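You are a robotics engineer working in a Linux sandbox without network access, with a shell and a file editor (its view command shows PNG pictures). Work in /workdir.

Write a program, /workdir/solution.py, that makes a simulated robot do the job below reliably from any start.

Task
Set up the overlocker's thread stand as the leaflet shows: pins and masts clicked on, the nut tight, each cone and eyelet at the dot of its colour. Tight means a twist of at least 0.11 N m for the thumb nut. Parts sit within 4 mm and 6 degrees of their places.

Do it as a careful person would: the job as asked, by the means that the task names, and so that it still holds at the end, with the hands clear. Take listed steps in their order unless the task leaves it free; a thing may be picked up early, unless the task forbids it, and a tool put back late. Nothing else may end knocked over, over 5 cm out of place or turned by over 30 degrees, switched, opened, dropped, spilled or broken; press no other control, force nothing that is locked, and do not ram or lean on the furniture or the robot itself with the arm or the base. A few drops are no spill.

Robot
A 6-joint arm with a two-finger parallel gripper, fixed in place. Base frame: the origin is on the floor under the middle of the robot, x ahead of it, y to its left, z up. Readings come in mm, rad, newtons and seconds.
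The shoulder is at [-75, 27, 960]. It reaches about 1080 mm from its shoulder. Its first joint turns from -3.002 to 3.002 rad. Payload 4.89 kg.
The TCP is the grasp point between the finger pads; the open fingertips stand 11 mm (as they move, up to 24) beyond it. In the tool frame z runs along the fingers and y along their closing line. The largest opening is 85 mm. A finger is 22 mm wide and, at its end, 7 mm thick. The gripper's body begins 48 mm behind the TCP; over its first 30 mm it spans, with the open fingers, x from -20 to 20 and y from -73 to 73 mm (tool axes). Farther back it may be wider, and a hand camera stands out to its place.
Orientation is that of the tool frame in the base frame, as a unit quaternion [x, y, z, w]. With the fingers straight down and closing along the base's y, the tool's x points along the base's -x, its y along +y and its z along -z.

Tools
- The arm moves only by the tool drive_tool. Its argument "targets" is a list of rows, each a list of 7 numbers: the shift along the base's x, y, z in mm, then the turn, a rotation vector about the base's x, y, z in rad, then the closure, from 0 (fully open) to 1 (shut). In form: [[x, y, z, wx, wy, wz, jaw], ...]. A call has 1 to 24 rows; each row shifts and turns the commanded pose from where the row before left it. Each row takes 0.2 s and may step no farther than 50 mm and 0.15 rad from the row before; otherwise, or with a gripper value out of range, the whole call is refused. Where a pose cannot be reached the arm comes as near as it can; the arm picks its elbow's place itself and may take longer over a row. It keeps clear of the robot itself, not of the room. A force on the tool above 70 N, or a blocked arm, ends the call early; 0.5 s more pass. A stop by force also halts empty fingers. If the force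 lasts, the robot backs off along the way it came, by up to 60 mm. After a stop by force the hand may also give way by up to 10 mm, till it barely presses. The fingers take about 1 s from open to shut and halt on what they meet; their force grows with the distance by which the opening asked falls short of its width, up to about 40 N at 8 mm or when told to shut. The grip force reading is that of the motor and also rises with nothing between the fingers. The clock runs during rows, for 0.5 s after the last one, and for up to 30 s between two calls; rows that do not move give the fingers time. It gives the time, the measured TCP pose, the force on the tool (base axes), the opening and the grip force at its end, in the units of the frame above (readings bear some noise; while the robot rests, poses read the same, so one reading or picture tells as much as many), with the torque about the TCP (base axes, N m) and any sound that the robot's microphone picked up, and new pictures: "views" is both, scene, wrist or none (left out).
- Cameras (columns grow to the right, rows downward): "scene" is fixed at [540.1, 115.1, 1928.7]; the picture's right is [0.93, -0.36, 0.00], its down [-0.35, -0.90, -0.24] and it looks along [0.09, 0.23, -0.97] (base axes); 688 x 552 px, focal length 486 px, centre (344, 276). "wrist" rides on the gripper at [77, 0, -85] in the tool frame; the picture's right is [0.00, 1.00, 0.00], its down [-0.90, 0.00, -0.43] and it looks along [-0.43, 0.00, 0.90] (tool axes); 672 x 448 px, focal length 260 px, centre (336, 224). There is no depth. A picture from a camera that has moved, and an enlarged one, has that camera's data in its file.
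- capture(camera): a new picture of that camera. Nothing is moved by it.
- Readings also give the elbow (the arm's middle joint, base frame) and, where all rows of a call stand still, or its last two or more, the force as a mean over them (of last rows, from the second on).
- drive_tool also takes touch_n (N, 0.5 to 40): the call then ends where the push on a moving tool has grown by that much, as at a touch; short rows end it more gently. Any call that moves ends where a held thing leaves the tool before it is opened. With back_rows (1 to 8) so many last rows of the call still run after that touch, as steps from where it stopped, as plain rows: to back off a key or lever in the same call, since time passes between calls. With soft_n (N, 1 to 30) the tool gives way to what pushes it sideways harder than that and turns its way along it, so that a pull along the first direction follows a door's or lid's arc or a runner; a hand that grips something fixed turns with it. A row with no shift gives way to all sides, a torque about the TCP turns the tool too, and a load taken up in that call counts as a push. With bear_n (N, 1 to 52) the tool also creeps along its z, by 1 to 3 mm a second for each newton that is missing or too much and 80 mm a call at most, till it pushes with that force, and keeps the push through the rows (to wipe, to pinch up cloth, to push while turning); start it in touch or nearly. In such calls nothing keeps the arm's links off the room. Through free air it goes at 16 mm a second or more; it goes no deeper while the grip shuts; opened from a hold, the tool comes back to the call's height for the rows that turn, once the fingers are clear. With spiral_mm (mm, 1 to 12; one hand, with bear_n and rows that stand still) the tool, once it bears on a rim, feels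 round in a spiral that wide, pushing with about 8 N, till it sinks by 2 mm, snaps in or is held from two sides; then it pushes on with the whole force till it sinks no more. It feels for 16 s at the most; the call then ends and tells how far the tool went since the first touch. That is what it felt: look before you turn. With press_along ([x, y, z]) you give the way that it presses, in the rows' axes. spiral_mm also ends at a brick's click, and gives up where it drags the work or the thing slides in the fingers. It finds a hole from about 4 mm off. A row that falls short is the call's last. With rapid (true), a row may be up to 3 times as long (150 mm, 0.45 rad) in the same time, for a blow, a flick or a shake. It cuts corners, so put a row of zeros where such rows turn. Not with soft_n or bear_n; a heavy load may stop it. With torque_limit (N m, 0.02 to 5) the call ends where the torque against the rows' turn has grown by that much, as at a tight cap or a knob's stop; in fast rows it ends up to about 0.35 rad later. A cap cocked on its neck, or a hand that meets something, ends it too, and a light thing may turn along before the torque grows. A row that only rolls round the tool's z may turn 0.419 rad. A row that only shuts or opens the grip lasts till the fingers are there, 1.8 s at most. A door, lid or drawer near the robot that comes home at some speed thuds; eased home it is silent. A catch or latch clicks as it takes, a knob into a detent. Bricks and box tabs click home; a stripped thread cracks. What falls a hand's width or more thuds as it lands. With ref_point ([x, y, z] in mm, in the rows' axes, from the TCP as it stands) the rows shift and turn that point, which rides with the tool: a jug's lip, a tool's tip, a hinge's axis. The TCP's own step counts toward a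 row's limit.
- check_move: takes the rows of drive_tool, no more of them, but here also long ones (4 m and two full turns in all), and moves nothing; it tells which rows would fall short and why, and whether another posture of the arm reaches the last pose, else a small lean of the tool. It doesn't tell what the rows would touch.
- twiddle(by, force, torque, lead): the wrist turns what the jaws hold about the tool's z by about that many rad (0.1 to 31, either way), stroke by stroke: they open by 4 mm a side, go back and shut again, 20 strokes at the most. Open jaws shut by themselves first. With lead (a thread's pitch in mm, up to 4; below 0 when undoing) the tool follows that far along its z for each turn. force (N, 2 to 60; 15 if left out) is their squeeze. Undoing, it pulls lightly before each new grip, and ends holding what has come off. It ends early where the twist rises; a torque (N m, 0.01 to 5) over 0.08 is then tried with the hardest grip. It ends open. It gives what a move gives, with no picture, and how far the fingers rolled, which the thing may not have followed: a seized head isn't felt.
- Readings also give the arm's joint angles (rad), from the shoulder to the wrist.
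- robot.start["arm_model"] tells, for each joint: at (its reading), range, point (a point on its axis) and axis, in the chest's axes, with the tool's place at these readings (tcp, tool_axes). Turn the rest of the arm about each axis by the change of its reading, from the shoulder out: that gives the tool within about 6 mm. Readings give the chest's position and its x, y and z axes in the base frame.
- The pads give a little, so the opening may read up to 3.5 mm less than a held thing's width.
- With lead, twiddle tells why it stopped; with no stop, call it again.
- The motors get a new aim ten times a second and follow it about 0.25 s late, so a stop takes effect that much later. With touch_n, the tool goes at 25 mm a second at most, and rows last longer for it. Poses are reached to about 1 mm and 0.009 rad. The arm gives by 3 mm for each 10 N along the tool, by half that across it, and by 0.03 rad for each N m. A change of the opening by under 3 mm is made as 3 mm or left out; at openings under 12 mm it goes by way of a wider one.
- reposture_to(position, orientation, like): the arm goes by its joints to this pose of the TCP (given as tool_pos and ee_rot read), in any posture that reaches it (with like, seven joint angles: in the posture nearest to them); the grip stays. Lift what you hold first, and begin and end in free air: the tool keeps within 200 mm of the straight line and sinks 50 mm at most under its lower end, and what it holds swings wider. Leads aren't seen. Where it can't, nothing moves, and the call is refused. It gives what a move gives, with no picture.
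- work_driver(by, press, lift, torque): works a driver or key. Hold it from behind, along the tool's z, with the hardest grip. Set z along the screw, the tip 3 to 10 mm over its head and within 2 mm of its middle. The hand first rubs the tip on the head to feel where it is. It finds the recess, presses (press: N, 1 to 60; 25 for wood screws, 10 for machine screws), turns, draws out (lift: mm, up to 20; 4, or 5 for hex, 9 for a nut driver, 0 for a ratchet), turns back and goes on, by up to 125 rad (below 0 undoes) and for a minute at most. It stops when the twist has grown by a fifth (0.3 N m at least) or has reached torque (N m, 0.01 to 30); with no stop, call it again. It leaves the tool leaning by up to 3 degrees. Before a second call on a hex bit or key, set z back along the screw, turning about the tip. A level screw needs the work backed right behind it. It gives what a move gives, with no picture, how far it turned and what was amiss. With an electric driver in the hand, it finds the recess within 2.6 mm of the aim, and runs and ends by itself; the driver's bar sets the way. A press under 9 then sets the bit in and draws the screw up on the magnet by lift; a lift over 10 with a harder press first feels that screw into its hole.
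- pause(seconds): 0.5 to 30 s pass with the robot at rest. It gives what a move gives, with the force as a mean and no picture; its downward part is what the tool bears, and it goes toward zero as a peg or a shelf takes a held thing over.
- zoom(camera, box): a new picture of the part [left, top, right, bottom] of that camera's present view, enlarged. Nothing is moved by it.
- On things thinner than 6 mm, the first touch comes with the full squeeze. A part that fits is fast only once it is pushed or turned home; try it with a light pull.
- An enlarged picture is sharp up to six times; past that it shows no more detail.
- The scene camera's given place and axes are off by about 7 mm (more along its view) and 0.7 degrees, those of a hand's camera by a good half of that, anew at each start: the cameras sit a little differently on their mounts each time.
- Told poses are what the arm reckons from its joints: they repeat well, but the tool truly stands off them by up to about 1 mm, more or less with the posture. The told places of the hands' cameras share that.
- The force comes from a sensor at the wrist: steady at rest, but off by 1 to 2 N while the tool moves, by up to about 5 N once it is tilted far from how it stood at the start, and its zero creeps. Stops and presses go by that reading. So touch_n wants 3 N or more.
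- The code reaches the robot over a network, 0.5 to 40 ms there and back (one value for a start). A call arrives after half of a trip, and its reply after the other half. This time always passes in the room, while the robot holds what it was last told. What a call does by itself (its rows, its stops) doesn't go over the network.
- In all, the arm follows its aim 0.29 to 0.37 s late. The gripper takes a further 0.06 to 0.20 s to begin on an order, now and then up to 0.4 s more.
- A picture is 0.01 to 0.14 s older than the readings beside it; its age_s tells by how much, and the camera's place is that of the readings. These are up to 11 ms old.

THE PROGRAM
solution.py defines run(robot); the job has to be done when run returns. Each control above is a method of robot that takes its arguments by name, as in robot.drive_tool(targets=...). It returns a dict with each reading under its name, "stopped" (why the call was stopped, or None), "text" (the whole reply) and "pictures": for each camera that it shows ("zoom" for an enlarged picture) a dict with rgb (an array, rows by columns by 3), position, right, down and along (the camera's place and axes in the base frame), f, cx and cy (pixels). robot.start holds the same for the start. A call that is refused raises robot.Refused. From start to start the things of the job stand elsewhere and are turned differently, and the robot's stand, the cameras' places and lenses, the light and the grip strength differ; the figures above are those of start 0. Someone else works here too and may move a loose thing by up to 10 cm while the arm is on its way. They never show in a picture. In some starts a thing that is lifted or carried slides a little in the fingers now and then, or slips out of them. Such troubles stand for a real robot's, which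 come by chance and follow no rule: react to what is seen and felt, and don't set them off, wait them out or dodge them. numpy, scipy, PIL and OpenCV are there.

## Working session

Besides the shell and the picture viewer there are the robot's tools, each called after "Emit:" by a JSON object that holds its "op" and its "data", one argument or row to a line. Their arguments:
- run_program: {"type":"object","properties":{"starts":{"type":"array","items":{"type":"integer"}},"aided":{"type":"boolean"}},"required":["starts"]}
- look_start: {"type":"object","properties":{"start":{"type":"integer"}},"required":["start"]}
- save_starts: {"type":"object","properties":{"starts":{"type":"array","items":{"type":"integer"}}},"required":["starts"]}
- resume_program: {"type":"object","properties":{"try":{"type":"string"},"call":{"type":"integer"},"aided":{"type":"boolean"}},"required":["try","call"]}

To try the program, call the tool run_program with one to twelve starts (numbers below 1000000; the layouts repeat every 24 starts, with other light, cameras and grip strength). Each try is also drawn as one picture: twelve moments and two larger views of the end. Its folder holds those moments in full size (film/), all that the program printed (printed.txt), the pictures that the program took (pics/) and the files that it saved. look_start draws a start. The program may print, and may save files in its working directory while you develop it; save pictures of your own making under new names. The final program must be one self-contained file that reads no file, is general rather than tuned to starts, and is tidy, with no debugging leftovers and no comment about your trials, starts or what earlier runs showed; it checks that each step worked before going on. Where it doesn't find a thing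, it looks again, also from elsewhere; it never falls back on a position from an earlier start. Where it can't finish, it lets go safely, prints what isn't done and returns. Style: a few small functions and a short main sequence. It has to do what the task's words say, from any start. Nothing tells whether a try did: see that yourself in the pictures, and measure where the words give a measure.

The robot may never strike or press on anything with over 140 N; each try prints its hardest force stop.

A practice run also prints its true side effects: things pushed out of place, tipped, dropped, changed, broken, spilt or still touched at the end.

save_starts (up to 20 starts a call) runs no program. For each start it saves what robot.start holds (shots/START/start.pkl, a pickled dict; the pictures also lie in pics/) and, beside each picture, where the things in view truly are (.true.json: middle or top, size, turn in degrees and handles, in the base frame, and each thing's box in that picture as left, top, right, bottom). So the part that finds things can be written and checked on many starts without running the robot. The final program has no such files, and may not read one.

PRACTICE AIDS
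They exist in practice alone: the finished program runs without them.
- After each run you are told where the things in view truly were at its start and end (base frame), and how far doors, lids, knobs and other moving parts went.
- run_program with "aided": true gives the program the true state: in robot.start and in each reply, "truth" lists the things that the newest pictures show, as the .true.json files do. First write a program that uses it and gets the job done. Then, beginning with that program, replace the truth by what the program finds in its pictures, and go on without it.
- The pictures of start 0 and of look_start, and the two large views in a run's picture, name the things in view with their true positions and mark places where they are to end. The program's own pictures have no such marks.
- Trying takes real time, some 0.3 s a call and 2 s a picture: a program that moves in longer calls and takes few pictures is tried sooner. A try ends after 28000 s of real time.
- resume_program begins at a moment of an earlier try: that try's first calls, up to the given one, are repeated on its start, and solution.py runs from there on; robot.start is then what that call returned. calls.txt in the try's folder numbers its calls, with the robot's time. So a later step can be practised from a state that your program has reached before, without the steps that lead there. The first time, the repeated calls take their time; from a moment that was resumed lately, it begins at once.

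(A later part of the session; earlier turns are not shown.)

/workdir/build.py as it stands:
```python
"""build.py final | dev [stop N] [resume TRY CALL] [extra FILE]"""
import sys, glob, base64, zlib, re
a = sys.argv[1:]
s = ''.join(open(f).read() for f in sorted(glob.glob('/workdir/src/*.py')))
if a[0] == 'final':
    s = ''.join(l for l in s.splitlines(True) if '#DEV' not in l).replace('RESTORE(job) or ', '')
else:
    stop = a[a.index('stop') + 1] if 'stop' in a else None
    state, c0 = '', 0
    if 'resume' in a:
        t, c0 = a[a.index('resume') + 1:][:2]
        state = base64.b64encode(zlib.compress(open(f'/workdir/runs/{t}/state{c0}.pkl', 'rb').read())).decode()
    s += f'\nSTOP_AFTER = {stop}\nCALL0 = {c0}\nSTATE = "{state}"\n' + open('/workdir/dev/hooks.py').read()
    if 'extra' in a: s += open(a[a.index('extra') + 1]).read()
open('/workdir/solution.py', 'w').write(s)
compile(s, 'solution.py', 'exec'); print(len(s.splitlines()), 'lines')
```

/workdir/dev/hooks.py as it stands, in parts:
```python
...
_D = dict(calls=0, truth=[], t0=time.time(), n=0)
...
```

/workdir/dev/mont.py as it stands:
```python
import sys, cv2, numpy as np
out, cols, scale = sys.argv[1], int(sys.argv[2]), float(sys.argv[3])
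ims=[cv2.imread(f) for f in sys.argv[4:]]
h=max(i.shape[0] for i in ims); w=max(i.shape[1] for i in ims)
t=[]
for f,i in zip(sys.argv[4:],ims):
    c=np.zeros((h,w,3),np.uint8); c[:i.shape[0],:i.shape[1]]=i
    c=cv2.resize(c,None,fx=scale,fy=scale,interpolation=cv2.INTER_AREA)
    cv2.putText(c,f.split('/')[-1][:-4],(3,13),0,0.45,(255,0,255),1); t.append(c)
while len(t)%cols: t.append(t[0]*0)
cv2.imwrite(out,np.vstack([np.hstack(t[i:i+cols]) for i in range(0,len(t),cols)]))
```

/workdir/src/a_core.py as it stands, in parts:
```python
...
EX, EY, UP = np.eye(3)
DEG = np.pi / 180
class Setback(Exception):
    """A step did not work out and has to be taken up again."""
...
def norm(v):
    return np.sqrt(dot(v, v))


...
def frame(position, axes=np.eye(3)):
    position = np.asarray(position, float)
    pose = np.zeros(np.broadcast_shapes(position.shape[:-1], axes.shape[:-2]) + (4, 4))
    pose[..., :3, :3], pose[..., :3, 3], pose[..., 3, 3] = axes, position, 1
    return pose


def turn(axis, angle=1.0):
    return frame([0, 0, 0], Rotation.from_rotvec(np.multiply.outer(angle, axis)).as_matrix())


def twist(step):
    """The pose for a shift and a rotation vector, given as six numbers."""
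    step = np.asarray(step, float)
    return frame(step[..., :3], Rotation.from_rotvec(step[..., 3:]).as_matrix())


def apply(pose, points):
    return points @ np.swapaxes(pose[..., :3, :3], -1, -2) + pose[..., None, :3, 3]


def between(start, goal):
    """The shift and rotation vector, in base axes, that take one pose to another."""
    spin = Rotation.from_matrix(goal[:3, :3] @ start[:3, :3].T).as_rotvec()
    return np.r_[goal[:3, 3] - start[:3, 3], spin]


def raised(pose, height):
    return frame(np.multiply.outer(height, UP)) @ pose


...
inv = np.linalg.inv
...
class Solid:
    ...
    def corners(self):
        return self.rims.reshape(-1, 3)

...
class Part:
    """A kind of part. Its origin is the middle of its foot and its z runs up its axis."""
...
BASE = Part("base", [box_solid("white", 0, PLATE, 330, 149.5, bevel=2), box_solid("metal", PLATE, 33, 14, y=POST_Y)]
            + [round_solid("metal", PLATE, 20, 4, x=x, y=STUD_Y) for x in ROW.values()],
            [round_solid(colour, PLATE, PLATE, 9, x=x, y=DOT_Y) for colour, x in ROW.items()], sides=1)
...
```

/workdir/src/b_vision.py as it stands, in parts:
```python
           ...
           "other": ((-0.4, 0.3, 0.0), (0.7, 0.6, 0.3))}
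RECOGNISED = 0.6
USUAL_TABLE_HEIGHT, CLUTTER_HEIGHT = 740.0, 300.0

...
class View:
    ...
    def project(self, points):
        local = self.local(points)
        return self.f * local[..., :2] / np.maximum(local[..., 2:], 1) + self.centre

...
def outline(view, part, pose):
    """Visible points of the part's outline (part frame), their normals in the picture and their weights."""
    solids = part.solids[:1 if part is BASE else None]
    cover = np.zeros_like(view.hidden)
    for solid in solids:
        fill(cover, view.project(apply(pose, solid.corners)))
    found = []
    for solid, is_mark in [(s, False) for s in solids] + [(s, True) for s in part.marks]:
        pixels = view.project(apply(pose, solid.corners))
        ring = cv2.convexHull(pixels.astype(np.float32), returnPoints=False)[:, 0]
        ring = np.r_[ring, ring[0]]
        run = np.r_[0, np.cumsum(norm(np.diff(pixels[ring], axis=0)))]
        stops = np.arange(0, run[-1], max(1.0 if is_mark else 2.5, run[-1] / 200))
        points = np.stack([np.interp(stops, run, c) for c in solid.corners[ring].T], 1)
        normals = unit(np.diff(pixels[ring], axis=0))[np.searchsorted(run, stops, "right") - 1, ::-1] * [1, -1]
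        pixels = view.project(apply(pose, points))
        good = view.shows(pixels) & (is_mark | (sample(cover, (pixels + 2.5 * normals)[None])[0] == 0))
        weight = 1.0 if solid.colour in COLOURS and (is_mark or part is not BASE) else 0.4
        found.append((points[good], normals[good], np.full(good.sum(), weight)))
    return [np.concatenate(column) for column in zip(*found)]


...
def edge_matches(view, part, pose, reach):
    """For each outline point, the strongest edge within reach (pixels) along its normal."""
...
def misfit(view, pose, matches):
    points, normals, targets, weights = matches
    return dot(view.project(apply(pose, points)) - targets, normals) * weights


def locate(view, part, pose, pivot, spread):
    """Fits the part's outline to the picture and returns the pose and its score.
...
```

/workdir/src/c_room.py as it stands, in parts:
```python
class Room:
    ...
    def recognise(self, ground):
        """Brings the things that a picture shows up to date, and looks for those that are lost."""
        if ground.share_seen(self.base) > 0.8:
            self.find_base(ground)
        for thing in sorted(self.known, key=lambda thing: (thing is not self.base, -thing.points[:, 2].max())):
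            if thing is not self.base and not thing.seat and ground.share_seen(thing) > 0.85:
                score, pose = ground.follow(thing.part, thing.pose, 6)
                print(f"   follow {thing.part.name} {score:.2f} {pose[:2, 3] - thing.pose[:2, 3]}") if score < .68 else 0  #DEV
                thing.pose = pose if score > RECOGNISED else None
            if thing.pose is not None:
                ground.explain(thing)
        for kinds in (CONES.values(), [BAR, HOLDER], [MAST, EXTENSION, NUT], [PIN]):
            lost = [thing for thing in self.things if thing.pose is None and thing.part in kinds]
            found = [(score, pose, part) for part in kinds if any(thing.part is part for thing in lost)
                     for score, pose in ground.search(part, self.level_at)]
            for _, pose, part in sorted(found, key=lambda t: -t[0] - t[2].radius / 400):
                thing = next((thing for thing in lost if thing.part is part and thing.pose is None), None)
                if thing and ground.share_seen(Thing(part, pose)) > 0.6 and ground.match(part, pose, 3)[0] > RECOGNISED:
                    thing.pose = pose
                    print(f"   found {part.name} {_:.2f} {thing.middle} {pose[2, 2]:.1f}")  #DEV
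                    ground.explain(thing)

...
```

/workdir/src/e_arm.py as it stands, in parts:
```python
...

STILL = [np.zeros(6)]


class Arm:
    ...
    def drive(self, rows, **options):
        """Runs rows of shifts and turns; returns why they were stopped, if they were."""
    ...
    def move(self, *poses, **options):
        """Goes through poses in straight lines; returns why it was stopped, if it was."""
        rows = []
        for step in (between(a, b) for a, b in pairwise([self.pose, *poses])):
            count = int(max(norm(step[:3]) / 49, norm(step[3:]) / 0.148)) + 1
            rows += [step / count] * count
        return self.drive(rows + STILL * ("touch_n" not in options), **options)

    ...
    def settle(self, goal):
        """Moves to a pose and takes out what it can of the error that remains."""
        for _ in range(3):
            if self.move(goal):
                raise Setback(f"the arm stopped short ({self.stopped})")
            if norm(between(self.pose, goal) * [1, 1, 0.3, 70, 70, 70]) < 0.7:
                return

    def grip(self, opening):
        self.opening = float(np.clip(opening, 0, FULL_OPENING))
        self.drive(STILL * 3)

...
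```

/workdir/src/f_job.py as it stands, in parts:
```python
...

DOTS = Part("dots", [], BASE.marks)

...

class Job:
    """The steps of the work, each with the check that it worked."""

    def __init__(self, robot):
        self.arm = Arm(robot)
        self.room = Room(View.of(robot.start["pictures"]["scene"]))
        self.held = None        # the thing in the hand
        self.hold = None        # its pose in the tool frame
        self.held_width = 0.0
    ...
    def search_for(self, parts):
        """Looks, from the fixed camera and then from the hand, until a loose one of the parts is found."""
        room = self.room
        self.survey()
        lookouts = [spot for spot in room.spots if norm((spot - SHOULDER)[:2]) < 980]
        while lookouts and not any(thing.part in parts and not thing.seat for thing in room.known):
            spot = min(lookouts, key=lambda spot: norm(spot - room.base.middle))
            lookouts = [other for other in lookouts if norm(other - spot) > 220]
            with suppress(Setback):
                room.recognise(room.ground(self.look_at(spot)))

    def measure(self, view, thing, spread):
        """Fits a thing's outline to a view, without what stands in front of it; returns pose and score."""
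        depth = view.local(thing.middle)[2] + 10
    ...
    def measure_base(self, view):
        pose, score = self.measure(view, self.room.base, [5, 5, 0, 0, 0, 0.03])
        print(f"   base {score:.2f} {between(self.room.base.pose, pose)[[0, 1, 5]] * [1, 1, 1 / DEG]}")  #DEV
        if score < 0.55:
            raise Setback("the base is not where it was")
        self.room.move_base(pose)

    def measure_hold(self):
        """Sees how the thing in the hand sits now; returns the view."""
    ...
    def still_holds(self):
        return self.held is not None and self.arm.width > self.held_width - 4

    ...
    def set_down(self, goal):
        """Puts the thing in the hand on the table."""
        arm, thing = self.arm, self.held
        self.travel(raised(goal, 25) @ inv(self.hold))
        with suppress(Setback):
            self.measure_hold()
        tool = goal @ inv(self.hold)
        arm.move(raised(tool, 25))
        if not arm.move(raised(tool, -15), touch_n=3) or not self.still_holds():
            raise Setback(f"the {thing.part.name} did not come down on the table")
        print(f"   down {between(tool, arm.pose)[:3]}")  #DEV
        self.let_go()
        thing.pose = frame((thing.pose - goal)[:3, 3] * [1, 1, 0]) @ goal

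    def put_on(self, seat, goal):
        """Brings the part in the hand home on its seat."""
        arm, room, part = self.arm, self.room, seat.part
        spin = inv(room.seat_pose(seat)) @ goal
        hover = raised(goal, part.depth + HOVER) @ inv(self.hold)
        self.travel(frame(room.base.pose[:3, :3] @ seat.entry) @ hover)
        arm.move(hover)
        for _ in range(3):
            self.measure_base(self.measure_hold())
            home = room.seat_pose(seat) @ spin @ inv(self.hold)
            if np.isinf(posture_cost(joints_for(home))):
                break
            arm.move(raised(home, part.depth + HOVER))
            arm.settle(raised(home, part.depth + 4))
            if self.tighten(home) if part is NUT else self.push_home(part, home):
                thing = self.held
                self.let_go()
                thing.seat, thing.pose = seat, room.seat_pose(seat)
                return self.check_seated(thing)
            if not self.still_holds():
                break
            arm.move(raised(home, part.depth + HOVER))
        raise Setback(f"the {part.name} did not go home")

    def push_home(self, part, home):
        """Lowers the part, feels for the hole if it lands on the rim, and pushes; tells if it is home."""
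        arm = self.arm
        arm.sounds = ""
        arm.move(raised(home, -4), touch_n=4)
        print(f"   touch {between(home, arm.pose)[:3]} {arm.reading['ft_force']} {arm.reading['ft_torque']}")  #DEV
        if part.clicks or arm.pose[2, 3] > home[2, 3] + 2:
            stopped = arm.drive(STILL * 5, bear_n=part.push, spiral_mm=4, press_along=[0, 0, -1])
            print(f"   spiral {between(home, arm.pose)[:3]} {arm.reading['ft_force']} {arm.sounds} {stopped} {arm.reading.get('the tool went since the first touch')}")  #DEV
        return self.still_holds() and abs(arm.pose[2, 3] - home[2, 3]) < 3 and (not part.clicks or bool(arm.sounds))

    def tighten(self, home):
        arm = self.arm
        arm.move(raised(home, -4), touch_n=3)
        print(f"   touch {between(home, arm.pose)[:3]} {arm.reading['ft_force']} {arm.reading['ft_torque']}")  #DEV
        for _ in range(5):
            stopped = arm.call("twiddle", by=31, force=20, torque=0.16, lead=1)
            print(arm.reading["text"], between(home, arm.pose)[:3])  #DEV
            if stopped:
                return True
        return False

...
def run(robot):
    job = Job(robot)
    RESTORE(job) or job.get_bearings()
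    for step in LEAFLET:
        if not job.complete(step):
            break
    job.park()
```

```bash
cd /workdir && cat > dev/sub.py <<'EOF'
def sub(f, a, b):
    f = '/workdir/src/' + [x for x in __import__('os').listdir('/workdir/src') if x[0] == f][0]
    s = open(f).read(); assert s.count(a) == 1, (f, a, s.count(a)); open(f, 'w').write(s.replace(a, b))
def cut(f, a, b, new):
    f = '/workdir/src/' + [x for x in __import__('os').listdir('/workdir/src') if x[0] == f][0]
    s = open(f).read(); assert s.count(a) == 1, (a, s.count(a)); i = s.index(a); j = s.index(b, i + 1) if b else len(s); open(f, 'w').write(s[:i] + new + s[j:])
EOF
python3 - <<'EOF'
exec(open('/workdir/dev/sub.py').read())
sub('b', "np.arange(0, run[-1], max(1.0 if is_mark else 2.5, run[-1] / 200))", "np.linspace(0, run[-1], min(int(run[-1] / (1.0 if is_mark else 2.5)), 200), endpoint=False)")
EOF
python3 /tmp/t.py
```

```text
[0, 0, 0, 0] rms 0.09 [ 0.28 -0.27  2.63] [ 0.04 -0.3  -0.53] [567.79 531.31 740.37] [0. 0. 0. 0.]
[1, 0, 0, 0] rms 0.09 [ 0.28 -0.26  2.57] [ 0.05 -0.31 -0.53] [567.79 531.31 740.36] [0.03 0.   0.   0.  ]
[1, 1, 0, 0] rms 0.09 [0.37 0.13 1.81] [ 0.12 -0.32 -0.54] [567.79 531.32 740.37] [0.23 0.27 0.   0.  ]
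     [ 0.01 -0.02 -0.   -0.06  0.04  0.01  0.06  0.08]
     [ 0.01 -0.08 -0.05 -0.12 -0.11 -0.15 -0.15 -0.14]
     [-0.03 -0.11  0.07 -0.07  0.11 -0.07  0.13 -0.02]
     [ 0.03  0.08  0.13 -0.05  0.01 -0.03 -0.02  0.03]
     [-0.05  0.05  0.09  0.02  0.07  0.05  0.06  0.09]
     [-0.18  0.21 -0.07  0.14 -0.12  0.15]
[1, 1, 1, 1] rms 0.09 [0.38 0.44 1.21] [ 0.11 -0.32 -0.54] [567.77 531.37 740.42] [0.06 0.21 0.37 0.  ]
1 0.7848920226097107 259.7
[0, 0, 0, 0] rms 0.06 [-2.61 -1.48 -0.72] [0.2  0.09 0.17] [728.94 506.46 740.18] [0. 0. 0. 0.]
[1, 0, 0, 0] rms 0.06 [-2.61 -1.47 -1.02] [0.21 0.09 0.17] [728.94 506.47 740.16] [0.14 0.   0.   0.  ]
[1, 1, 0, 0] rms 0.06 [-2.61 -1.46 -1.11] [0.21 0.09 0.17] [728.94 506.47 740.16] [0.17 0.03 0.   0.  ]
[1, 1, 1, 1] rms 0.06 [-2.61 -1.44 -1.18] [0.21 0.09 0.17] [728.94 506.47 740.16] [0.17 0.02 0.03 0.  ]
2 0.7229464650154114 259.7
[0, 0, 0, 0] rms 0.18 [-1.55 -0.98 -3.16] [-0.06  0.09  0.33] [590.85 576.34 740.21] [0. 0. 0. 0.]
[1, 0, 0, 0] rms 0.17 [-1.55 -1.03 -2.9 ] [-0.07  0.09  0.34] [590.85 576.33 740.22] [-0.11  0.    0.    0.  ]
[1, 1, 0, 0] rms 0.17 [-1.52 -1.25 -2.04] [-0.11  0.09  0.33] [590.86 576.34 740.23] [-0.36 -0.27  0.    0.  ]
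[1, 1, 1, 1] rms 0.17 [-1.54 -1.02 -2.61] [-0.16  0.09  0.33] [590.86 576.34 740.24] [-0.73 -0.41  0.57  0.  ]
3 0.618472158908844 259.7
[0, 0, 0, 0] rms 0.1 [-2.96  1.32  5.03] [-0.3   0.19 -0.07] [676.91 587.21 740.04] [0. 0. 0. 0.]
[1, 0, 0, 0] rms 0.09 [-2.92  1.2   5.65] [-0.32  0.18 -0.06] [676.93 587.22 740.03] [-0.25  0.    0.    0.  ]
[1, 1, 0, 0] rms 0.09 [-2.96  1.58  4.5 ] [-0.25  0.18 -0.05] [676.91 587.22 740.02] [0.1  0.38 0.   0.  ]
[1, 1, 1, 1] rms 0.09 [-2.94  1.85  3.8 ] [-0.3   0.17 -0.04] [676.93 587.23 740.03] [-0.24  0.23  0.6   0.  ]
8 0.6714275479316711 259.7
[0, 0, 0, 0] rms 0.08 [-1.13 -2.85  1.92] [ 0.41 -0.01  0.48] [ 556.99 -409.82  740.53] [0. 0. 0. 0.]
[1, 0, 0, 0] rms 0.08 [-1.14 -2.89  2.13] [ 0.4  -0.01  0.48] [ 557.   -409.82  740.55] [-0.1  0.   0.   0. ]
[1, 1, 0, 0] rms 0.08 [-1.14 -3.01  2.49] [ 0.38 -0.01  0.48] [ 556.99 -409.82  740.56] [-0.2  -0.13  0.    0.  ]
[1, 1, 1, 1] rms 0.08 [-1.15 -2.88  2.16] [ 0.37 -0.01  0.48] [ 556.99 -409.81  740.59] [-0.32 -0.22  0.24  0.  ]
9 0.7231113910675049 259.7
[0, 0, 0, 0] rms 0.37 [ 1.16 -0.17  3.23] [0.44 0.34 0.5 ] [680.74 585.08 739.73] [0. 0. 0. 0.]
[1, 0, 0, 0] rms 0.37 [ 1.18 -0.34  4.01] [0.41 0.33 0.51] [680.73 585.07 739.75] [-0.31  0.    0.    0.  ]
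[1, 1, 0, 0] rms 0.35 [1.16 0.76 0.7 ] [0.6  0.32 0.55] [680.67 585.03 739.72] [0.64 1.22 0.   0.  ]
[1, 1, 1, 1] rms 0.35 [1.16 0.56 1.16] [0.64 0.32 0.54] [680.68 585.03 739.7 ] [ 0.93  1.35 -0.46  0.  ]
11 0.5873036980628967 259.7
[0, 0, 0, 0] rms 0.09 [ 1.07 -1.36 -1.97] [-0.39  0.37 -0.32] [659.09 328.55 739.51] [0. 0. 0. 0.]
[1, 0, 0, 0] rms 0.09 [ 1.11 -1.26 -2.59] [-0.36  0.36 -0.31] [659.11 328.54 739.48] [0.27 0.   0.   0.  ]
[1, 1, 0, 0] rms 0.09 [ 1.11 -1.24 -2.64] [-0.36  0.36 -0.31] [659.11 328.54 739.48] [0.28 0.02 0.   0.  ]
[1, 1, 1, 1] rms 0.08 [ 1.11 -1.07 -2.99] [-0.38  0.36 -0.29] [659.11 328.54 739.5 ] [ 0.08 -0.09  0.33  0.  ]
```

```bash
cd /workdir && python3 - <<'EOF'
exec(open('/workdir/dev/sub.py').read())
cut('f', 'DOTS = Part("dots"', 'class Job', '''def dots_in(view, base):
    """The middles of the base's dots that a view shows whole: in the base's frame, and in pixels."""
    pose = locate(view, BASE, base, base, [12, 12, 10, 0, 0, 0.03])[0]
    found = []
    for mark in BASE.marks:
        _, normals, _, weights = matches = edge_matches(view, Part("dot", [], [mark]), pose, 3)
        if len(normals) > 15 and norm(normals.mean(0)) < 0.25:
            shift = np.linalg.lstsq(np.c_[normals * weights[:, None], weights], misfit(view, pose, matches))[0][:2]
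            middle = mark.corners.mean(0)
            found.append(np.r_[middle, view.project(apply(pose, middle))[0] - shift])
    return np.reshape(found, (-1, 5))


def fit_camera(views, base):
    """The hand camera's error on its mount and the base's pose, from views of the base's dots."""
    def unpack(values):
        return twist(values[:6]), frame(values[6:9]) @ base @ turn(UP, values[9])

    def errors(values):
        mount, pose = unpack(values)
        return np.concatenate([replace(view, pose=view.pose @ mount).project(apply(pose, seen[:, :3])) - seen[:, 3:]
                               for view, seen in zip(views, dots)])

    def residuals(values):
        return np.r_[errors(values).ravel(), values[:6] / [30, 30, 30, 0.06, 0.06, 0.06]]

    dots = [dots_in(view, base) for view in views]
    values = least_squares(residuals, np.zeros(10), x_scale="jac").x
    values = least_squares(residuals, values, loss="cauchy", f_scale=0.3, x_scale="jac").x
    print("   camera", values[:3], values[3:6] / DEG, "base", unpack(values)[1][:3, 3], np.sort(norm(errors(values)))[::-3])  #DEV
    if (norm(errors(values)) < 0.6).sum() < 15:
        raise Setback("the views of the base do not agree")
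    return unpack(values)


''')
EOF
python3 build.py dev stop 4
```

```text
1442 lines
```

Emit:
{"op": "run_program", "data": {
  "starts": [0],
  "aided": true
}}

```text
start 0: the program ran to its end; ended at 227 s after 90 calls; force stops 0; side effects: none; picture: runs/013_start0/film.png
truly, at the start (base frame, mm): thread stand base middle [568.0, 531.0, 756.0], turned -134.0 degrees; cone holder middle [748.0, 224.0, 756.0], turned 35.0 degrees; thread cone middle [366.0, 761.0, 795.0], turned 20.0 degrees; cone holder middle [963.0, 339.0, 756.0], turned 159.0 degrees; thread cone middle [440.0, 621.0, 795.0], turned 67.0 degrees; cone holder middle [760.0, 49.0, 756.0], turned 125.0 degrees; thread cone middle [512.0, 722.0, 795.0], turned -62.0 degrees; cone holder middle [840.0, 436.0, 756.0], turned -170.0 degrees; thread cone middle [259.0, 732.0, 795.0], turned 147.0 degrees; thread guide bar middle [610.0, 200.0, 746.0], turned -42.0 degrees; long mast middle [1049.0, 206.0, 752.0], turned -146.0 degrees; mast extension middle [815.0, 139.0, 796.0], turned -14.0 degrees; spool pin middle [185.0, 657.0, 748.0], turned -75.0 degrees; spool pin middle [303.0, 612.0, 748.0], turned 159.0 degrees; spool pin middle [275.0, 541.0, 749.0], turned -144.0 degrees; spool pin middle [314.0, 472.0, 748.0], turned -144.0 degrees
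truly, at the end (base frame, mm): thread stand base middle [568.0, 531.0, 756.0], turned -134.0 degrees; cone holder middle [748.0, 224.0, 756.0], turned 35.0 degrees; thread cone middle [366.0, 761.0, 795.0], turned 20.0 degrees; cone holder middle [963.0, 339.0, 756.0], turned 159.0 degrees; thread cone middle [440.0, 621.0, 795.0], turned 67.0 degrees; cone holder middle [760.0, 49.0, 756.0], turned 125.0 degrees; thread cone middle [512.0, 722.0, 795.0], turned -62.0 degrees; cone holder middle [840.0, 436.0, 756.0], turned -170.0 degrees; thread cone middle [259.0, 732.0, 795.0], turned 147.0 degrees; thread guide bar middle [610.0, 200.0, 746.0], turned -42.0 degrees; long mast middle [1049.0, 206.0, 752.0], turned -146.0 degrees; mast extension middle [815.0, 139.0, 796.0], turned -14.0 degrees; spool pin middle [185.0, 657.0, 748.0], turned -75.0 degrees; spool pin middle [303.0, 612.0, 748.0], turned 159.0 degrees; spool pin middle [586.0, 570.0, 786.0], turned 1.0 degrees; spool pin middle [640.0, 625.0, 786.0], turned -58.0 degrees
1, -0.4]
   hold 0.68 [ 3.58  0.    1.14 -0.    3.42 -0.  ]
   down [-0.09 -0.08  2.2 ]
@call 38 clock 100.9 real 96 cpu 28
   found spool pin 0.79 [184.41 657.87 749.04] -0.1
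   examine spool pin 0.90 [196.58 632.25 773.42] moved [ 1.93 -0.86  0.  ] | true spool pin [ 0.42 -0.25 -0.42] yaw -4.0 tilt 0 z [740.0, 806.0]
   plan spool pin cost 0 w 8 askew 0.0 up 1 lean 0->0 q [ 1.15  0.63  1.71  2.34  1.57 -0.33] -> [0.67 1.06 0.84 1.9  1.57 0.12]
   grip 8.1 slip [ 0.12 -0.25 -0.06] [ 0.08  0.08 -0.11] force [0.2, 0.6, 0.6]
   hold 0.89 [ 0.82  0.   -0.34 -0.   -0.44  0.  ]
        fine [ 0.64 -0.02  0.16 -0.11 -0.05  0.  ]
   base 0.98 [ 0.61 -0.98 -0.11]
   touch [-0.44 -0.32  6.34] [0.1, 0.6, 0.6] [-0.09, 0.01, 0.01]
   spiral [-0.84  2.58 -0.06] [-1.0, -0.6, 2.6] snap stopped in row 5: it sank and bears again, or is held from two sides; the commanded pose is now the measured one [-0.6, 2.9, -6.2]
   base 0.98 [-0.61 -0.13 -0.23]
   seated spool pin 0.62 [-0.21  0.61  0.  ] | true spool pin [0.22 2.52 0.58] yaw -58.0 tilt 4 z [752.0, 820.0]
@call 57 clock 148.2 real 136 cpu 31
   examine spool pin 0.84 [273.43 543.04 749.04] moved [-1.23 -0.35  0.  ] | true spool pin [-0.43 -0.04 -1.04] yaw 157.0 tilt 98 z [729.0, 768.0]
   plan spool pin cost 280 w 8 askew 0.0 up 1 lean 44->55 q [1.09 0.76 2.26 3.74 1.86 0.31] -> [0.6  0.86 1.36 1.35 1.09 0.38]
   grip 7.8 slip [ 0.43 -0.43  0.45] [ 0.34 -0.16  0.13] force [-1.0, 0.0, -0.2]
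   hold 0.85 [ 4.    0.    0.47 -0.    3.28 -0.  ]
   down [0.67 0.28 2.03]
@call 71 clock 183.3 real 163 cpu 36
   examine spool pin 0.92 [343.   506.85 773.42] moved [ 0.47 -0.45  0.  ] | true spool pin [-0.    0.15 -0.42] yaw 15.0 tilt 0 z [740.0, 806.0]
   plan spool pin cost 0 w 8 askew 0.0 up 1 lean 0->0 q [0.83 0.52 1.92 2.44 1.57 0.04] -> [0.65 0.86 1.23 2.09 1.57 0.11]
   grip 8.1 slip [-0.    0.35  0.24] [0.11 0.04 0.28] force [0.1, 0.1, 0.6]
   hold 0.85 [ 0.6  -0.   -0.93 -0.   -0.7  -0.  ]
        fine [ 0.24 -0.04 -0.   -0.02  0.    0.  ]
   base 0.98 [0.14 0.57 0.17]
   touch [-0.59 -0.51  7.5 ] [-0.4, 0.2, 0.0] [-0.07, -0.04, 0.02]
   spiral [-1.39  2.39  0.  ] [1.6, 0.7, -5.4] snap stopped in row 5: it sank and bears again, or is held from two sides; the commanded pose is now the measured one [-1.0, 2.7, -5.8]
   base 0.98 [ 0.06 -0.18  0.14]
   seated spool pin 0.59 [-0.03  0.39  0.  ] | true spool pin [0.41 2.13 0.58] yaw 1.0 tilt 4 z [752.0, 819.0]
@call 90 clock 227.1 real 199 cpu 39
end calls 90 real 199 cpu 39
```

```bash
cd /workdir && head -40 runs/013_start0/printed.txt | cut -c1-200; ls runs/013_start0/pics/*wrist.png | tail -12; python3 dev/mont.py /tmp/m.png 3 0.7 $(ls runs/013_start0/pics/*wrist.png | tail -10| head -9)
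```

```text
   camera [ 0.11 -0.35  2.55] [ 0.02 -0.22 -0.71] base [567.83 531.41 740.42] [0.38 0.17 0.15 0.13 0.1  0.07 0.05 0.03]
   found blue cone 0.86 [259.02 730.39 795.42] 1.0
   found green cone 0.84 [440.03 619.9  795.42] 1.0
   found red cone 0.82 [511.91 720.28 795.42] 1.0
   found yellow cone 0.80 [365.28 759.16 795.42] 1.0
   found guide bar 0.74 [617.82 209.01 746.42] 1.0
   found cone holder 0.88 [960.12 343.44 756.42] 1.0
   found cone holder 0.87 [748.89 228.14 756.42] 1.0
   found cone holder 0.87 [763.73  54.9  756.42] 1.0
   found cone holder 0.86 [837.64 438.31 756.42] 1.0
   found mast extension 0.82 [817.65 143.84 796.42] 1.0
   found thumb nut 0.88 [1023.08  278.2   747.42] 1.0
   found long mast 0.75 [1046.51  212.88  752.85] -0.1
   found spool pin 0.80 [276.16 538.9  749.04] -0.1
   found spool pin 0.78 [315.85 471.46 749.04] -0.1
   found spool pin 0.76 [302.72 610.06 749.04] -0.1
   found spool pin 0.73 [185.27 654.58 749.04] -0.1
@call 23 clock 47.3 real 57 cpu 22
   follow spool pin 0.57 [0. 0.]
   examine spool pin 0.87 [314.19 471.62 749.04] moved [-1.66  0.17  0.  ] | true spool pin [-0.19  0.38 -1.04] yaw -144.0 tilt 98 z [729.0, 768.0]
   plan spool pin cost 278 w 8 askew 0.0 up 1 lean 44->55 q [ 0.47  0.63  2.42  3.34  0.86 -1.14] -> [0.82 0.76 1.66 1.91 0.72 0.93]
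   grip 7.8 slip [-0.55  0.5  -0.15] [0.04 0.24 0.01] force [-1.2, -0.1, -0.4]
   hold 0.68 [ 3.58  0.    1.14 -0.    3.42 -0.  ]
   down [-0.09 -0.08  2.2 ]
@call 38 clock 100.9 real 96 cpu 28
   found spool pin 0.79 [184.41 657.87 749.04] -0.1
   examine spool pin 0.90 [196.58 632.25 773.42] moved [ 1.93 -0.86  0.  ] | true spool pin [ 0.42 -0.25 -0.42] yaw -4.0 tilt 0 z [740.0, 806.0]
   plan spool pin cost 0 w 8 askew 0.0 up 1 lean 0->0 q [ 1.15  0.63  1.71  2.34  1.57 -0.33] -> [0.67 1.06 0.84 1.9  1.57 0.12]
   grip 8.1 slip [ 0.12 -0.25 -0.06] [ 0.08  0.08 -0.11] force [0.2, 0.6, 0.6]
   hold 0.89 [ 0.82  0.   -0.34 -0.   -0.44  0.  ]
        fine [ 0.64 -0.02  0.16 -0.11 -0.05  0.  ]
   base 0.98 [ 0.61 -0.98 -0.11]
   touch [-0.44 -0.32  6.34] [0.1, 0.6, 0.6] [-0.09, 0.01, 0.01]
   spiral [-0.84  2.58 -0.06] [-1.0, -0.6, 2.6] snap stopped in row 5: it sank and bears again, or is held from two sides; the commanded pose is now the measured one [-0.6, 2.9, -6.2]
   base 0.98 [-0.61 -0.13 -0.23]
   seated spool pin 0.62 [-0.21  0.61  0.  ] | true spool pin [0.22 2.52 0.58] yaw -58.0 tilt 4 z [752.0, 820.0]
@call 57 clock 148.2 real 136 cpu 31
   examine spool pin 0.84 [273.43 543.04 749.04] moved [-1.23 -0.35  0.  ] | true spool pin [-0.43 -0.04 -1.04] yaw 157.0 tilt 98 z [729.0, 768.0]
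   plan spool pin cost 280 w 8 askew 0.0 up 1 lean 44->55 q [1.09 0.76 2.26 3.74 1.86 0.31] -> [0.6  0.86 1.36 1.35 1.09 0.38]
   grip 7.8 slip [ 0.43 -0.43  0.45] [ 0.34 -0.16  0.13] force [-1.0, 0.0, -0.2]
runs/013_start0/pics/018_wrist.png
runs/013_start0/pics/021_wrist.png
runs/013_start0/pics/032_wrist.png
runs/013_start0/pics/043_wrist.png
runs/013_start0/pics/053_wrist.png
runs/013_start0/pics/063_wrist.png
runs/013_start0/pics/074_wrist.png
runs/013_start0/pics/076_wrist.png
runs/013_start0/pics/085_wrist.png
runs/013_start0/pics/093_wrist.png
runs/013_start0/pics/103_wrist.png
runs/013_start0/pics/113_wrist.png
```

View /tmp/m.png

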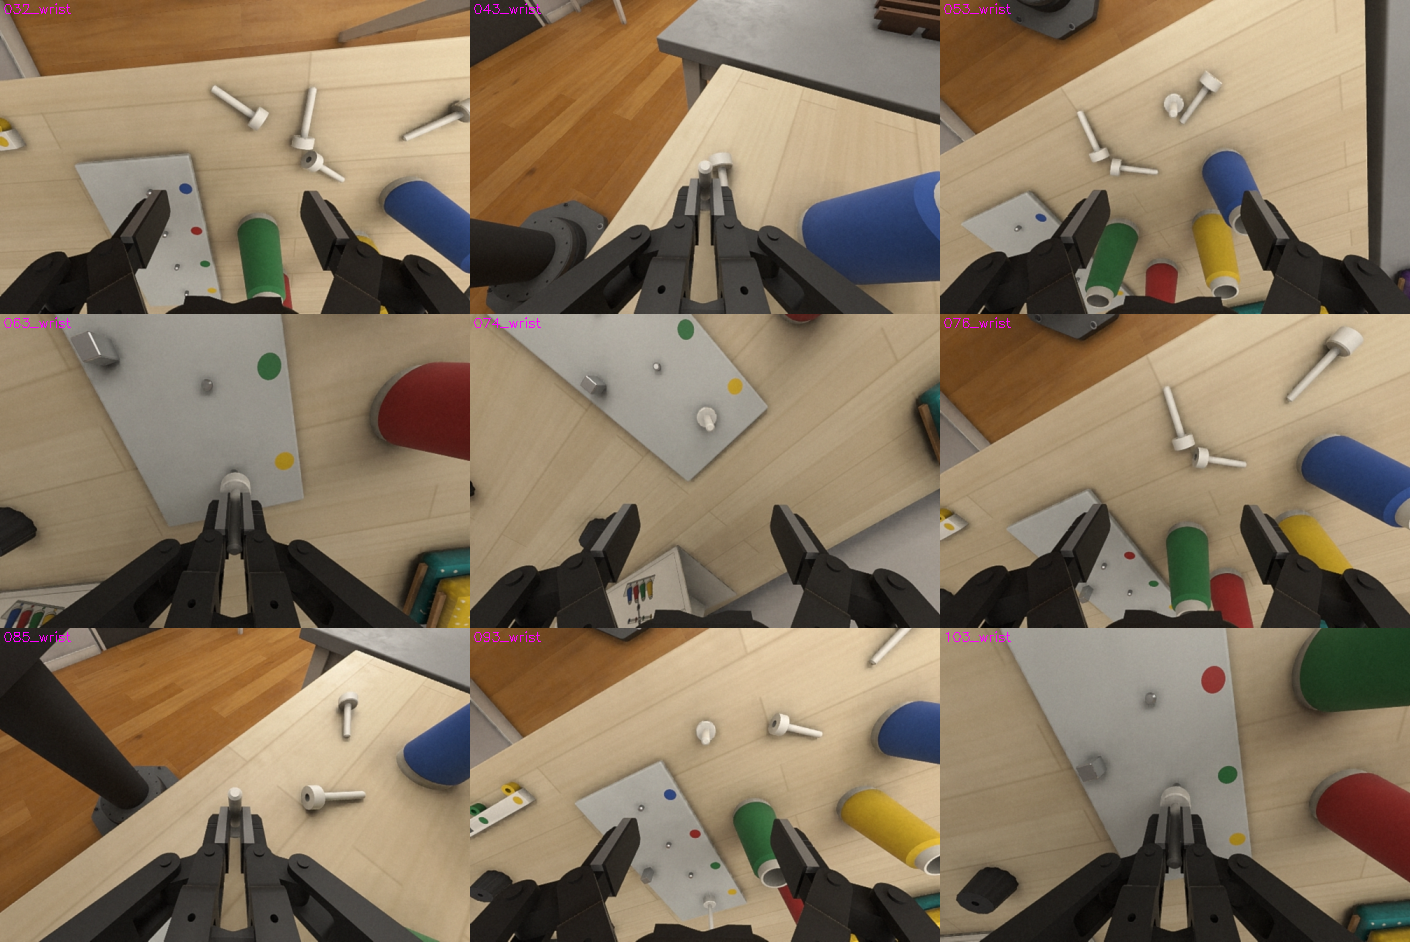

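```bash
cd /workdir && python3 - <<'EOF'
exec(open('/workdir/dev/sub.py').read())
cut('f', '    def push_home(', '    def tighten', '''    def push_home(self, part, home, feel):
        """Lowers the part and pushes it, straight or feeling round for the hole; tells if it is home."""
        arm = self.arm
        arm.sounds = ""
        arm.move(raised(home, -4), touch_n=4)
        print(f"   touch {between(home, arm.pose)[:3]} {arm.reading['ft_force']} {arm.reading['ft_torque']}")  #DEV
        if part.clicks or arm.pose[2, 3] > home[2, 3] + 2:
            arm.press(part.push, **{"spiral_mm": 3} if feel else {})
            print(f"   pressed {between(home, arm.pose)[:3]} {arm.reading['ft_force']} {arm.sounds}")  #DEV
        return self.still_holds() and abs(arm.pose[2, 3] - home[2, 3]) < 3 and (not part.clicks or bool(arm.sounds))

''')
sub('f', "        for _ in range(3):\n            self.measure_base(self.measure_hold())", "        for attempt in range(3):\n            self.measure_base(self.measure_hold())")
sub('f', "self.push_home(part, home):", "self.push_home(part, home, feel=attempt > 0):")
sub('f', """        with suppress(Setback):
            self.measure_hold()
        tool = goal @ inv(self.hold)
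        arm.move(raised(tool, 25))
""", """        tool = goal @ inv(self.hold)
""")
sub('e', "    def grip(self, opening):", '''    def press(self, force, **options):
        """Pushes straight down with a force, then eases off again."""
        before = self.reading["ft_force"][2]
        self.drive(STILL * 6, bear_n=force, press_along=[0, 0, -1], **options)
        print(f"      bear {self.reading['tool_pos']} {self.reading['ft_force']} {self.reading['ft_torque']} {self.stopped}")  #DEV
        self.drive([np.r_[GIVE * max(self.reading["ft_force"][2] - before, 0) * UP, 0, 0, 0]] + STILL)

    def grip(self, opening):''')
sub('e', "STILL = [np.zeros(6)]\n", "STILL = [np.zeros(6)]\nGIVE = 0.38   # mm that the arm yields for each N\n")
sub('c', "                thing.pose = pose if score > RECOGNISED else None\n", "                thing.pose = pose if score > RECOGNISED else thing.pose if score > GONE else None\n")
sub('b', "RECOGNISED = 0.6\n", "RECOGNISED, GONE = 0.6, 0.47\n")
EOF
python3 build.py dev resume 013_start0 38 stop 11
```

```text
1447 lines
```

Emit:
{"op": "resume_program", "data": {
  "try": "013_start0",
  "call": 38,
  "aided": true
}}

```text
start 0: the program ran to its end; ended at 467 s after 180 calls; force stops 0; side effects: none; picture: runs/014_start0/film.png
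truly, at the start (base frame, mm): thread stand base middle [568.0, 531.0, 756.0], turned -134.0 degrees; cone holder middle [748.0, 224.0, 756.0], turned 35.0 degrees; thread cone middle [366.0, 761.0, 795.0], turned 20.0 degrees; cone holder middle [963.0, 339.0, 756.0], turned 159.0 degrees; thread cone middle [440.0, 621.0, 795.0], turned 67.0 degrees; cone holder middle [760.0, 49.0, 756.0], turned 125.0 degrees; thread cone middle [512.0, 722.0, 795.0], turned -62.0 degrees; cone holder middle [840.0, 436.0, 756.0], turned -170.0 degrees; thread cone middle [259.0, 732.0, 795.0], turned 147.0 degrees; thread guide bar middle [610.0, 200.0, 746.0], turned -42.0 degrees; long mast middle [1049.0, 206.0, 752.0], turned -146.0 degrees; mast extension middle [815.0, 139.0, 796.0], turned -14.0 degrees; spool pin middle [185.0, 657.0, 748.0], turned -75.0 degrees; spool pin middle [303.0, 612.0, 748.0], turned 159.0 degrees; spool pin middle [275.0, 541.0, 749.0], turned -144.0 degrees; spool pin middle [314.0, 472.0, 748.0], turned -144.0 degrees
truly, at the end (base frame, mm): thread stand base middle [568.0, 531.0, 756.0], turned -134.0 degrees; cone holder middle [748.0, 224.0, 756.0], turned 35.0 degrees; thread cone middle [366.0, 761.0, 795.0], turned 20.0 degrees; cone holder middle [963.0, 339.0, 756.0], turned 159.0 degrees; thread cone middle [440.0, 621.0, 795.0], turned 67.0 degrees; cone holder middle [585.0, 567.0, 780.0], turned 157.0 degrees; thread cone middle [512.0, 722.0, 795.0], turned -62.0 degrees; cone holder middle [639.0, 623.0, 780.0], turned -154.0 degrees; thread cone middle [259.0, 732.0, 795.0], turned 147.0 degrees; thread guide bar middle [610.0, 200.0, 746.0], turned -42.0 degrees; long mast middle [1049.0, 206.0, 752.0], turned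 -146.0 degrees; mast extension middle [815.0, 139.0, 796.0], turned -14.0 degrees; spool pin middle [531.0, 512.0, 785.0], turned -163.0 degrees; spool pin middle [586.0, 568.0, 785.0], turned 2.0 degrees; spool pin middle [640.0, 624.0, 785.0], turned -57.0 degrees; thumb nut middle [1027.0, 272.0, 748.0], turned 65.0 degrees
  0.23] force [-0.5, 1.2, 2.4]
   down [-0.08  0.02 -0.56]
@call 160 clock 364.8 real 275 cpu 23
   examine spool pin 0.91 [279.27 592.09 773.42] moved [0.42 0.73 0.  ] | true spool pin [-0.27 -0.09 -0.42] yaw -104.0 tilt 0 z [740.0, 806.0]
   plan spool pin cost 0 w 8 askew 0.0 up 1 lean 0->0 q [ 1.    0.6   1.76  2.36  1.57 -0.04] -> [0.61 0.56 1.8  2.36 1.57 0.06]
   grip 7.8 slip [-0.17 -0.29 -0.06] [-0.17  0.3   0.1 ] force [-0.2, 0.2, 0.2]
   hold 0.89 [ 1.27 -0.   -1.3   0.   -1.01 -0.  ]
        fine [ 0.74  0.01  0.03 -0.05  0.   -0.  ]
   base 0.97 [-0.39  1.58  0.21]
   touch [-0.57 -0.74  7.88] [0.1, -0.4, 0.1] [0.02, 0.05, -0.03]
      bear [477.0, 456.4, 800.6] [-6.9, -6.3, 25.0] [-0.24, 0.14, -0.01] None
   pressed [-0.47 -0.64 -0.02] [-0.8, -0.1, 1.2] snap
   base 0.98 [-0.21 -0.66 -0.24]
   seated spool pin 0.82 [-0.16 -0.16  0.  ] | true spool pin [ 0.38 -0.42 -0.42] yaw -132.0 tilt 1 z [752.0, 818.0]
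@call 180 clock 398.5 real 305 cpu 23
   examine cone holder 0.88 [839.75 435.89 756.42] moved [ 2.11 -2.43  0.  ] | true cone holder [ 0.25  0.11 -0.42] yaw -170.0 tilt 0 z [740.0, 772.0]
   plan cone holder cost 0 w 48 askew 0.0 up 1 lean 0->0 q [0.36 1.24 0.57 1.81 1.57 0.1 ] -> [0.67 1.07 0.85 1.92 1.57 0.12]
   grip 50.7 slip [ 0.05 -0.19  0.51] [0.2  0.26 0.17] force [0.4, -0.3, 0.3]
   hold 0.92 [-1.32  0.    1.8   0.   -1.46  0.  ]
        fine [-1.11 -0.05  1.77  0.02 -0.16  0.  ]
   base 0.98 [ 1.56 -1.48 -0.2 ]
   touch [-0.2  -0.22 -2.07] [0.3, -0.2, 1.2] [0.04, -0.04, -0.01]
   base 0.98 [-0.55 -0.49 -0.2 ]
   seated cone holder 0.90 [-0.67  0.21  0.  ] | true cone holder [-0.77 -0.28 -0.42] yaw -154.0 tilt 0 z [764.0, 796.0]
@call 198 clock 430.4 real 330 cpu 24
   examine cone holder 0.88 [759.55  49.34 756.42] moved [-4.18 -5.56  0.  ] | true cone holder [ 0.45 -0.34 -0.42] yaw 125.0 tilt 0 z [740.0, 772.0]
   plan cone holder cost 0 w 48 askew 0.0 up 1 lean 0->0 q [-0.12  0.77  1.53  2.3   1.57 -0.12] -> [0.65 0.87 1.24 2.12 1.57 0.11]
   grip 50.7 slip [ 0.15 -0.24  0.11] [ 0.11  0.   -0.34] force [0.2, 0.1, 0.9]
   hold 0.90 [-1.31  0.    1.83 -0.   -0.05  0.  ]
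        fine [-1.3  -0.07  1.82  0.09 -0.03  0.  ]
   base 0.98 [0.06 0.77 0.15]
   touch [-0.01 -0.46 -1.92] [0.5, 0.2, 0.9] [-0.03, 0.05, 0.02]
   base 0.98 [ 0.25 -0.07  0.18]
   seated cone holder 0.90 [-0.68 -0.68  0.  ] | true cone holder [-0.64 -1.01 -0.42] yaw 157.0 tilt 0 z [764.0, 796.0]
@call 218 clock 467.1 real 358 cpu 25
end calls 218 real 358 cpu 25
```

```bash
cd /workdir && grep -v "examine\|plan" runs/014_start0/printed.txt | head -48 | cut -c1-160; python3 dev/mont.py /tmp/m.png 2 1 $(ls runs/014_start0/pics/*wrist.png | tail -4)
```

```text
@call 38 clock 100.9 real 62 cpu 1
   found spool pin 0.79 [184.32 657.15 749.04] -0.1
   grip 8.1 slip [-0.1   0.16  0.14] [ 0.09  0.24 -0.11] force [-0.1, 0.3, 0.2]
   hold 0.87 [ 0.97  0.   -1.07  0.   -0.79  0.  ]
        fine [ 0.5  -0.01  0.06 -0.16  0.02 -0.  ]
   base 0.98 [ 0.72 -1.12 -0.14]
   touch [ 0.05 -0.16  6.34] [-0.5, 0.3, 0.7] [-0.06, -0.02, 0.02]
      bear [640.6, 623.9, 800.7] [-7.6, -3.6, 23.6] [-0.16, 0.19, -0.01] None
   pressed [-0.15 -0.26 -0.16] [-2.1, -0.8, 7.3] snap
   base 0.98 [-0.69 -0.03 -0.16]
   seated spool pin 0.86 [-0.24  0.34  0.  ] | true spool pin [ 0.24  0.53 -0.42] yaw -57.0 tilt 1 z [752.0, 818.0]
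@call 60 clock 144.3 real 100 cpu 4
   grip 7.8 slip [ 0.26  0.15 -0.05] [ 0.03 -0.05 -0.09] force [-1.2, 0.5, -0.9]
   down [-0.33 -0.42 -1.33]
@call 72 clock 178.6 real 127 cpu 9
   grip 8.1 slip [0.13 0.19 0.34] [-0.36 -0.03  0.03] force [0.1, 0.5, 0.5]
   hold 0.85 [ 0.63  0.   -0.88  0.   -0.73 -0.  ]
        fine [ 0.27 -0.01  0.04 -0.12 -0.06 -0.  ]
   base 0.98 [-0.14  0.6   0.14]
   touch [ 0.03 -0.37  7.56] [-0.1, 0.6, 0.3] [-0.1, -0.03, -0.02]
      bear [585.7, 568.0, 801.2] [-5.1, -3.6, 22.9] [-0.26, 0.16, 0.03] None
   pressed [-0.07 -0.37  0.06] [-1.4, -0.9, 5.5] snap
   base 0.98 [ 0.16 -0.25  0.1 ]
   seated spool pin 0.82 [-0.08 -0.21  0.  ] | true spool pin [ 0.55  0.22 -0.42] yaw 2.0 tilt 0 z [752.0, 818.0]
@call 92 clock 215.6 real 158 cpu 12
   grip 7.8 slip [ 0.26 -0.28  0.3 ] [0.1  0.38 0.42] force [0.1, 0.3, 0.3]
   down [-0.35 -0.09 -0.5 ]
@call 104 clock 242.9 real 179 cpu 15
   grip 7.8 slip [ 0.47 -0.61  0.05] [-0.12 -0.07 -0.07] force [0.4, 1.2, 2.0]
   down [-0.43  0.44 -0.22]
@call 116 clock 273.0 real 201 cpu 18
   grip 7.8 slip [0.13 0.2  0.24] [0.08 0.31 0.26] force [-0.1, 0.2, 0.6]
   hold 0.83 [ 0.95 -0.   -1.43 -0.   -1.1  -0.  ]
        fine [ 0.37 -0.04  0.02 -0.06  0.01 -0.  ]
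   base 0.98 [-0.67  1.51  0.4 ]
   touch [ 0.16 -0.68  7.68] [-0.9, -2.4, 0.6] [-0.18, 0.02, 0.03]
      bear [531.8, 512.4, 800.7] [-6.3, -7.0, 24.1] [-0.29, 0.17, 0.0] None
   pressed [ 0.26 -0.68 -0.22] [-2.1, -3.7, 5.1] snap
   base 0.98 [ 0.17 -0.95 -0.26]
   seated spool pin 0.82 [-0.17 -0.03  0.  ] | true spool pin [-0.06  0.09 -0.42] yaw -163.0 tilt 1 z [752.0, 818.0]
@call 136 clock 308.6 real 234 cpu 20
   grip 7.8 slip [-0.43 -0.63  0.3 ] [-0.19 -0.09  0.09] force [-0.3, 0.1, 0.5]
   down [ 0.31 -0.09  0.2 ]
@call 148 clock 336.2 real 252 cpu 21
   grip 7.8 slip [ 0.16 -0.03  0.11] [-0.16  0.08  0.23] force [-0.5, 1.2, 2.4]
   down [-0.08  0.02 -0.56]
@call 160 clock 364.8 real 275 cpu 23
   grip 7.8 slip [-0.17 -0.29 -0.06] [-0.17  0.3   0.1 ] force [-0.2, 0.2, 0.2]
```

View /tmp/m.png

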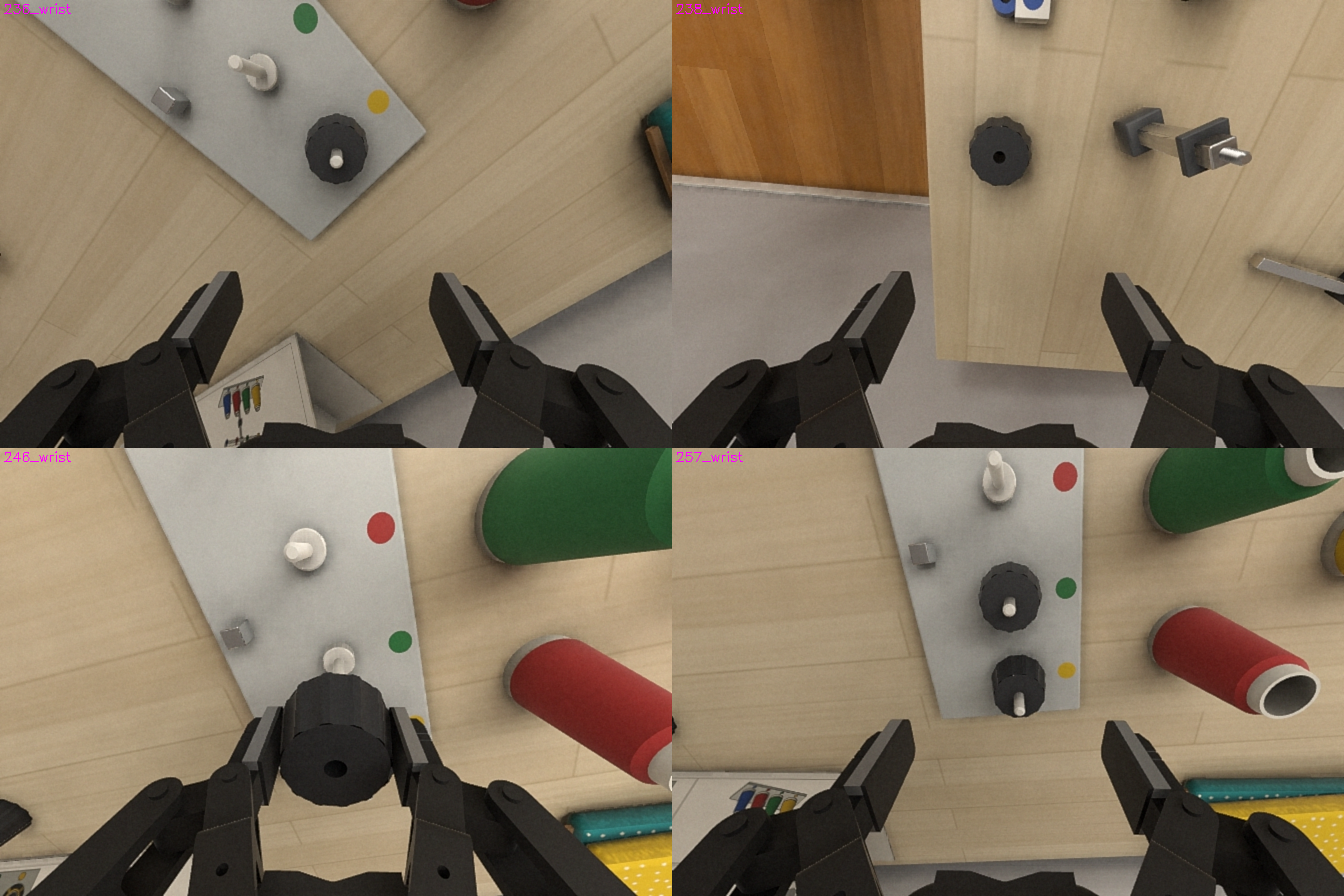

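```bash
cd /workdir && cat >> dev/hooks.py <<'EOF'
_locate = locate
def locate(view, part, pose, pivot, spread, *a, **k):
    out = _locate(view, part, pose, pivot, spread, *a, **k)
    with open('fits.pkl', 'ab') as f:
        pickle.dump(dict(call=_D['calls'], cam=view.pose, hidden=zlib.compress(view.hidden.tobytes(), 1), part=part.name, pose=pose, pivot=pivot, spread=spread, out=out, truth=_D['truth']), f)
    return out
EOF
python3 build.py dev resume 014_start0 218 stop 7
```

```text
1453 lines
```

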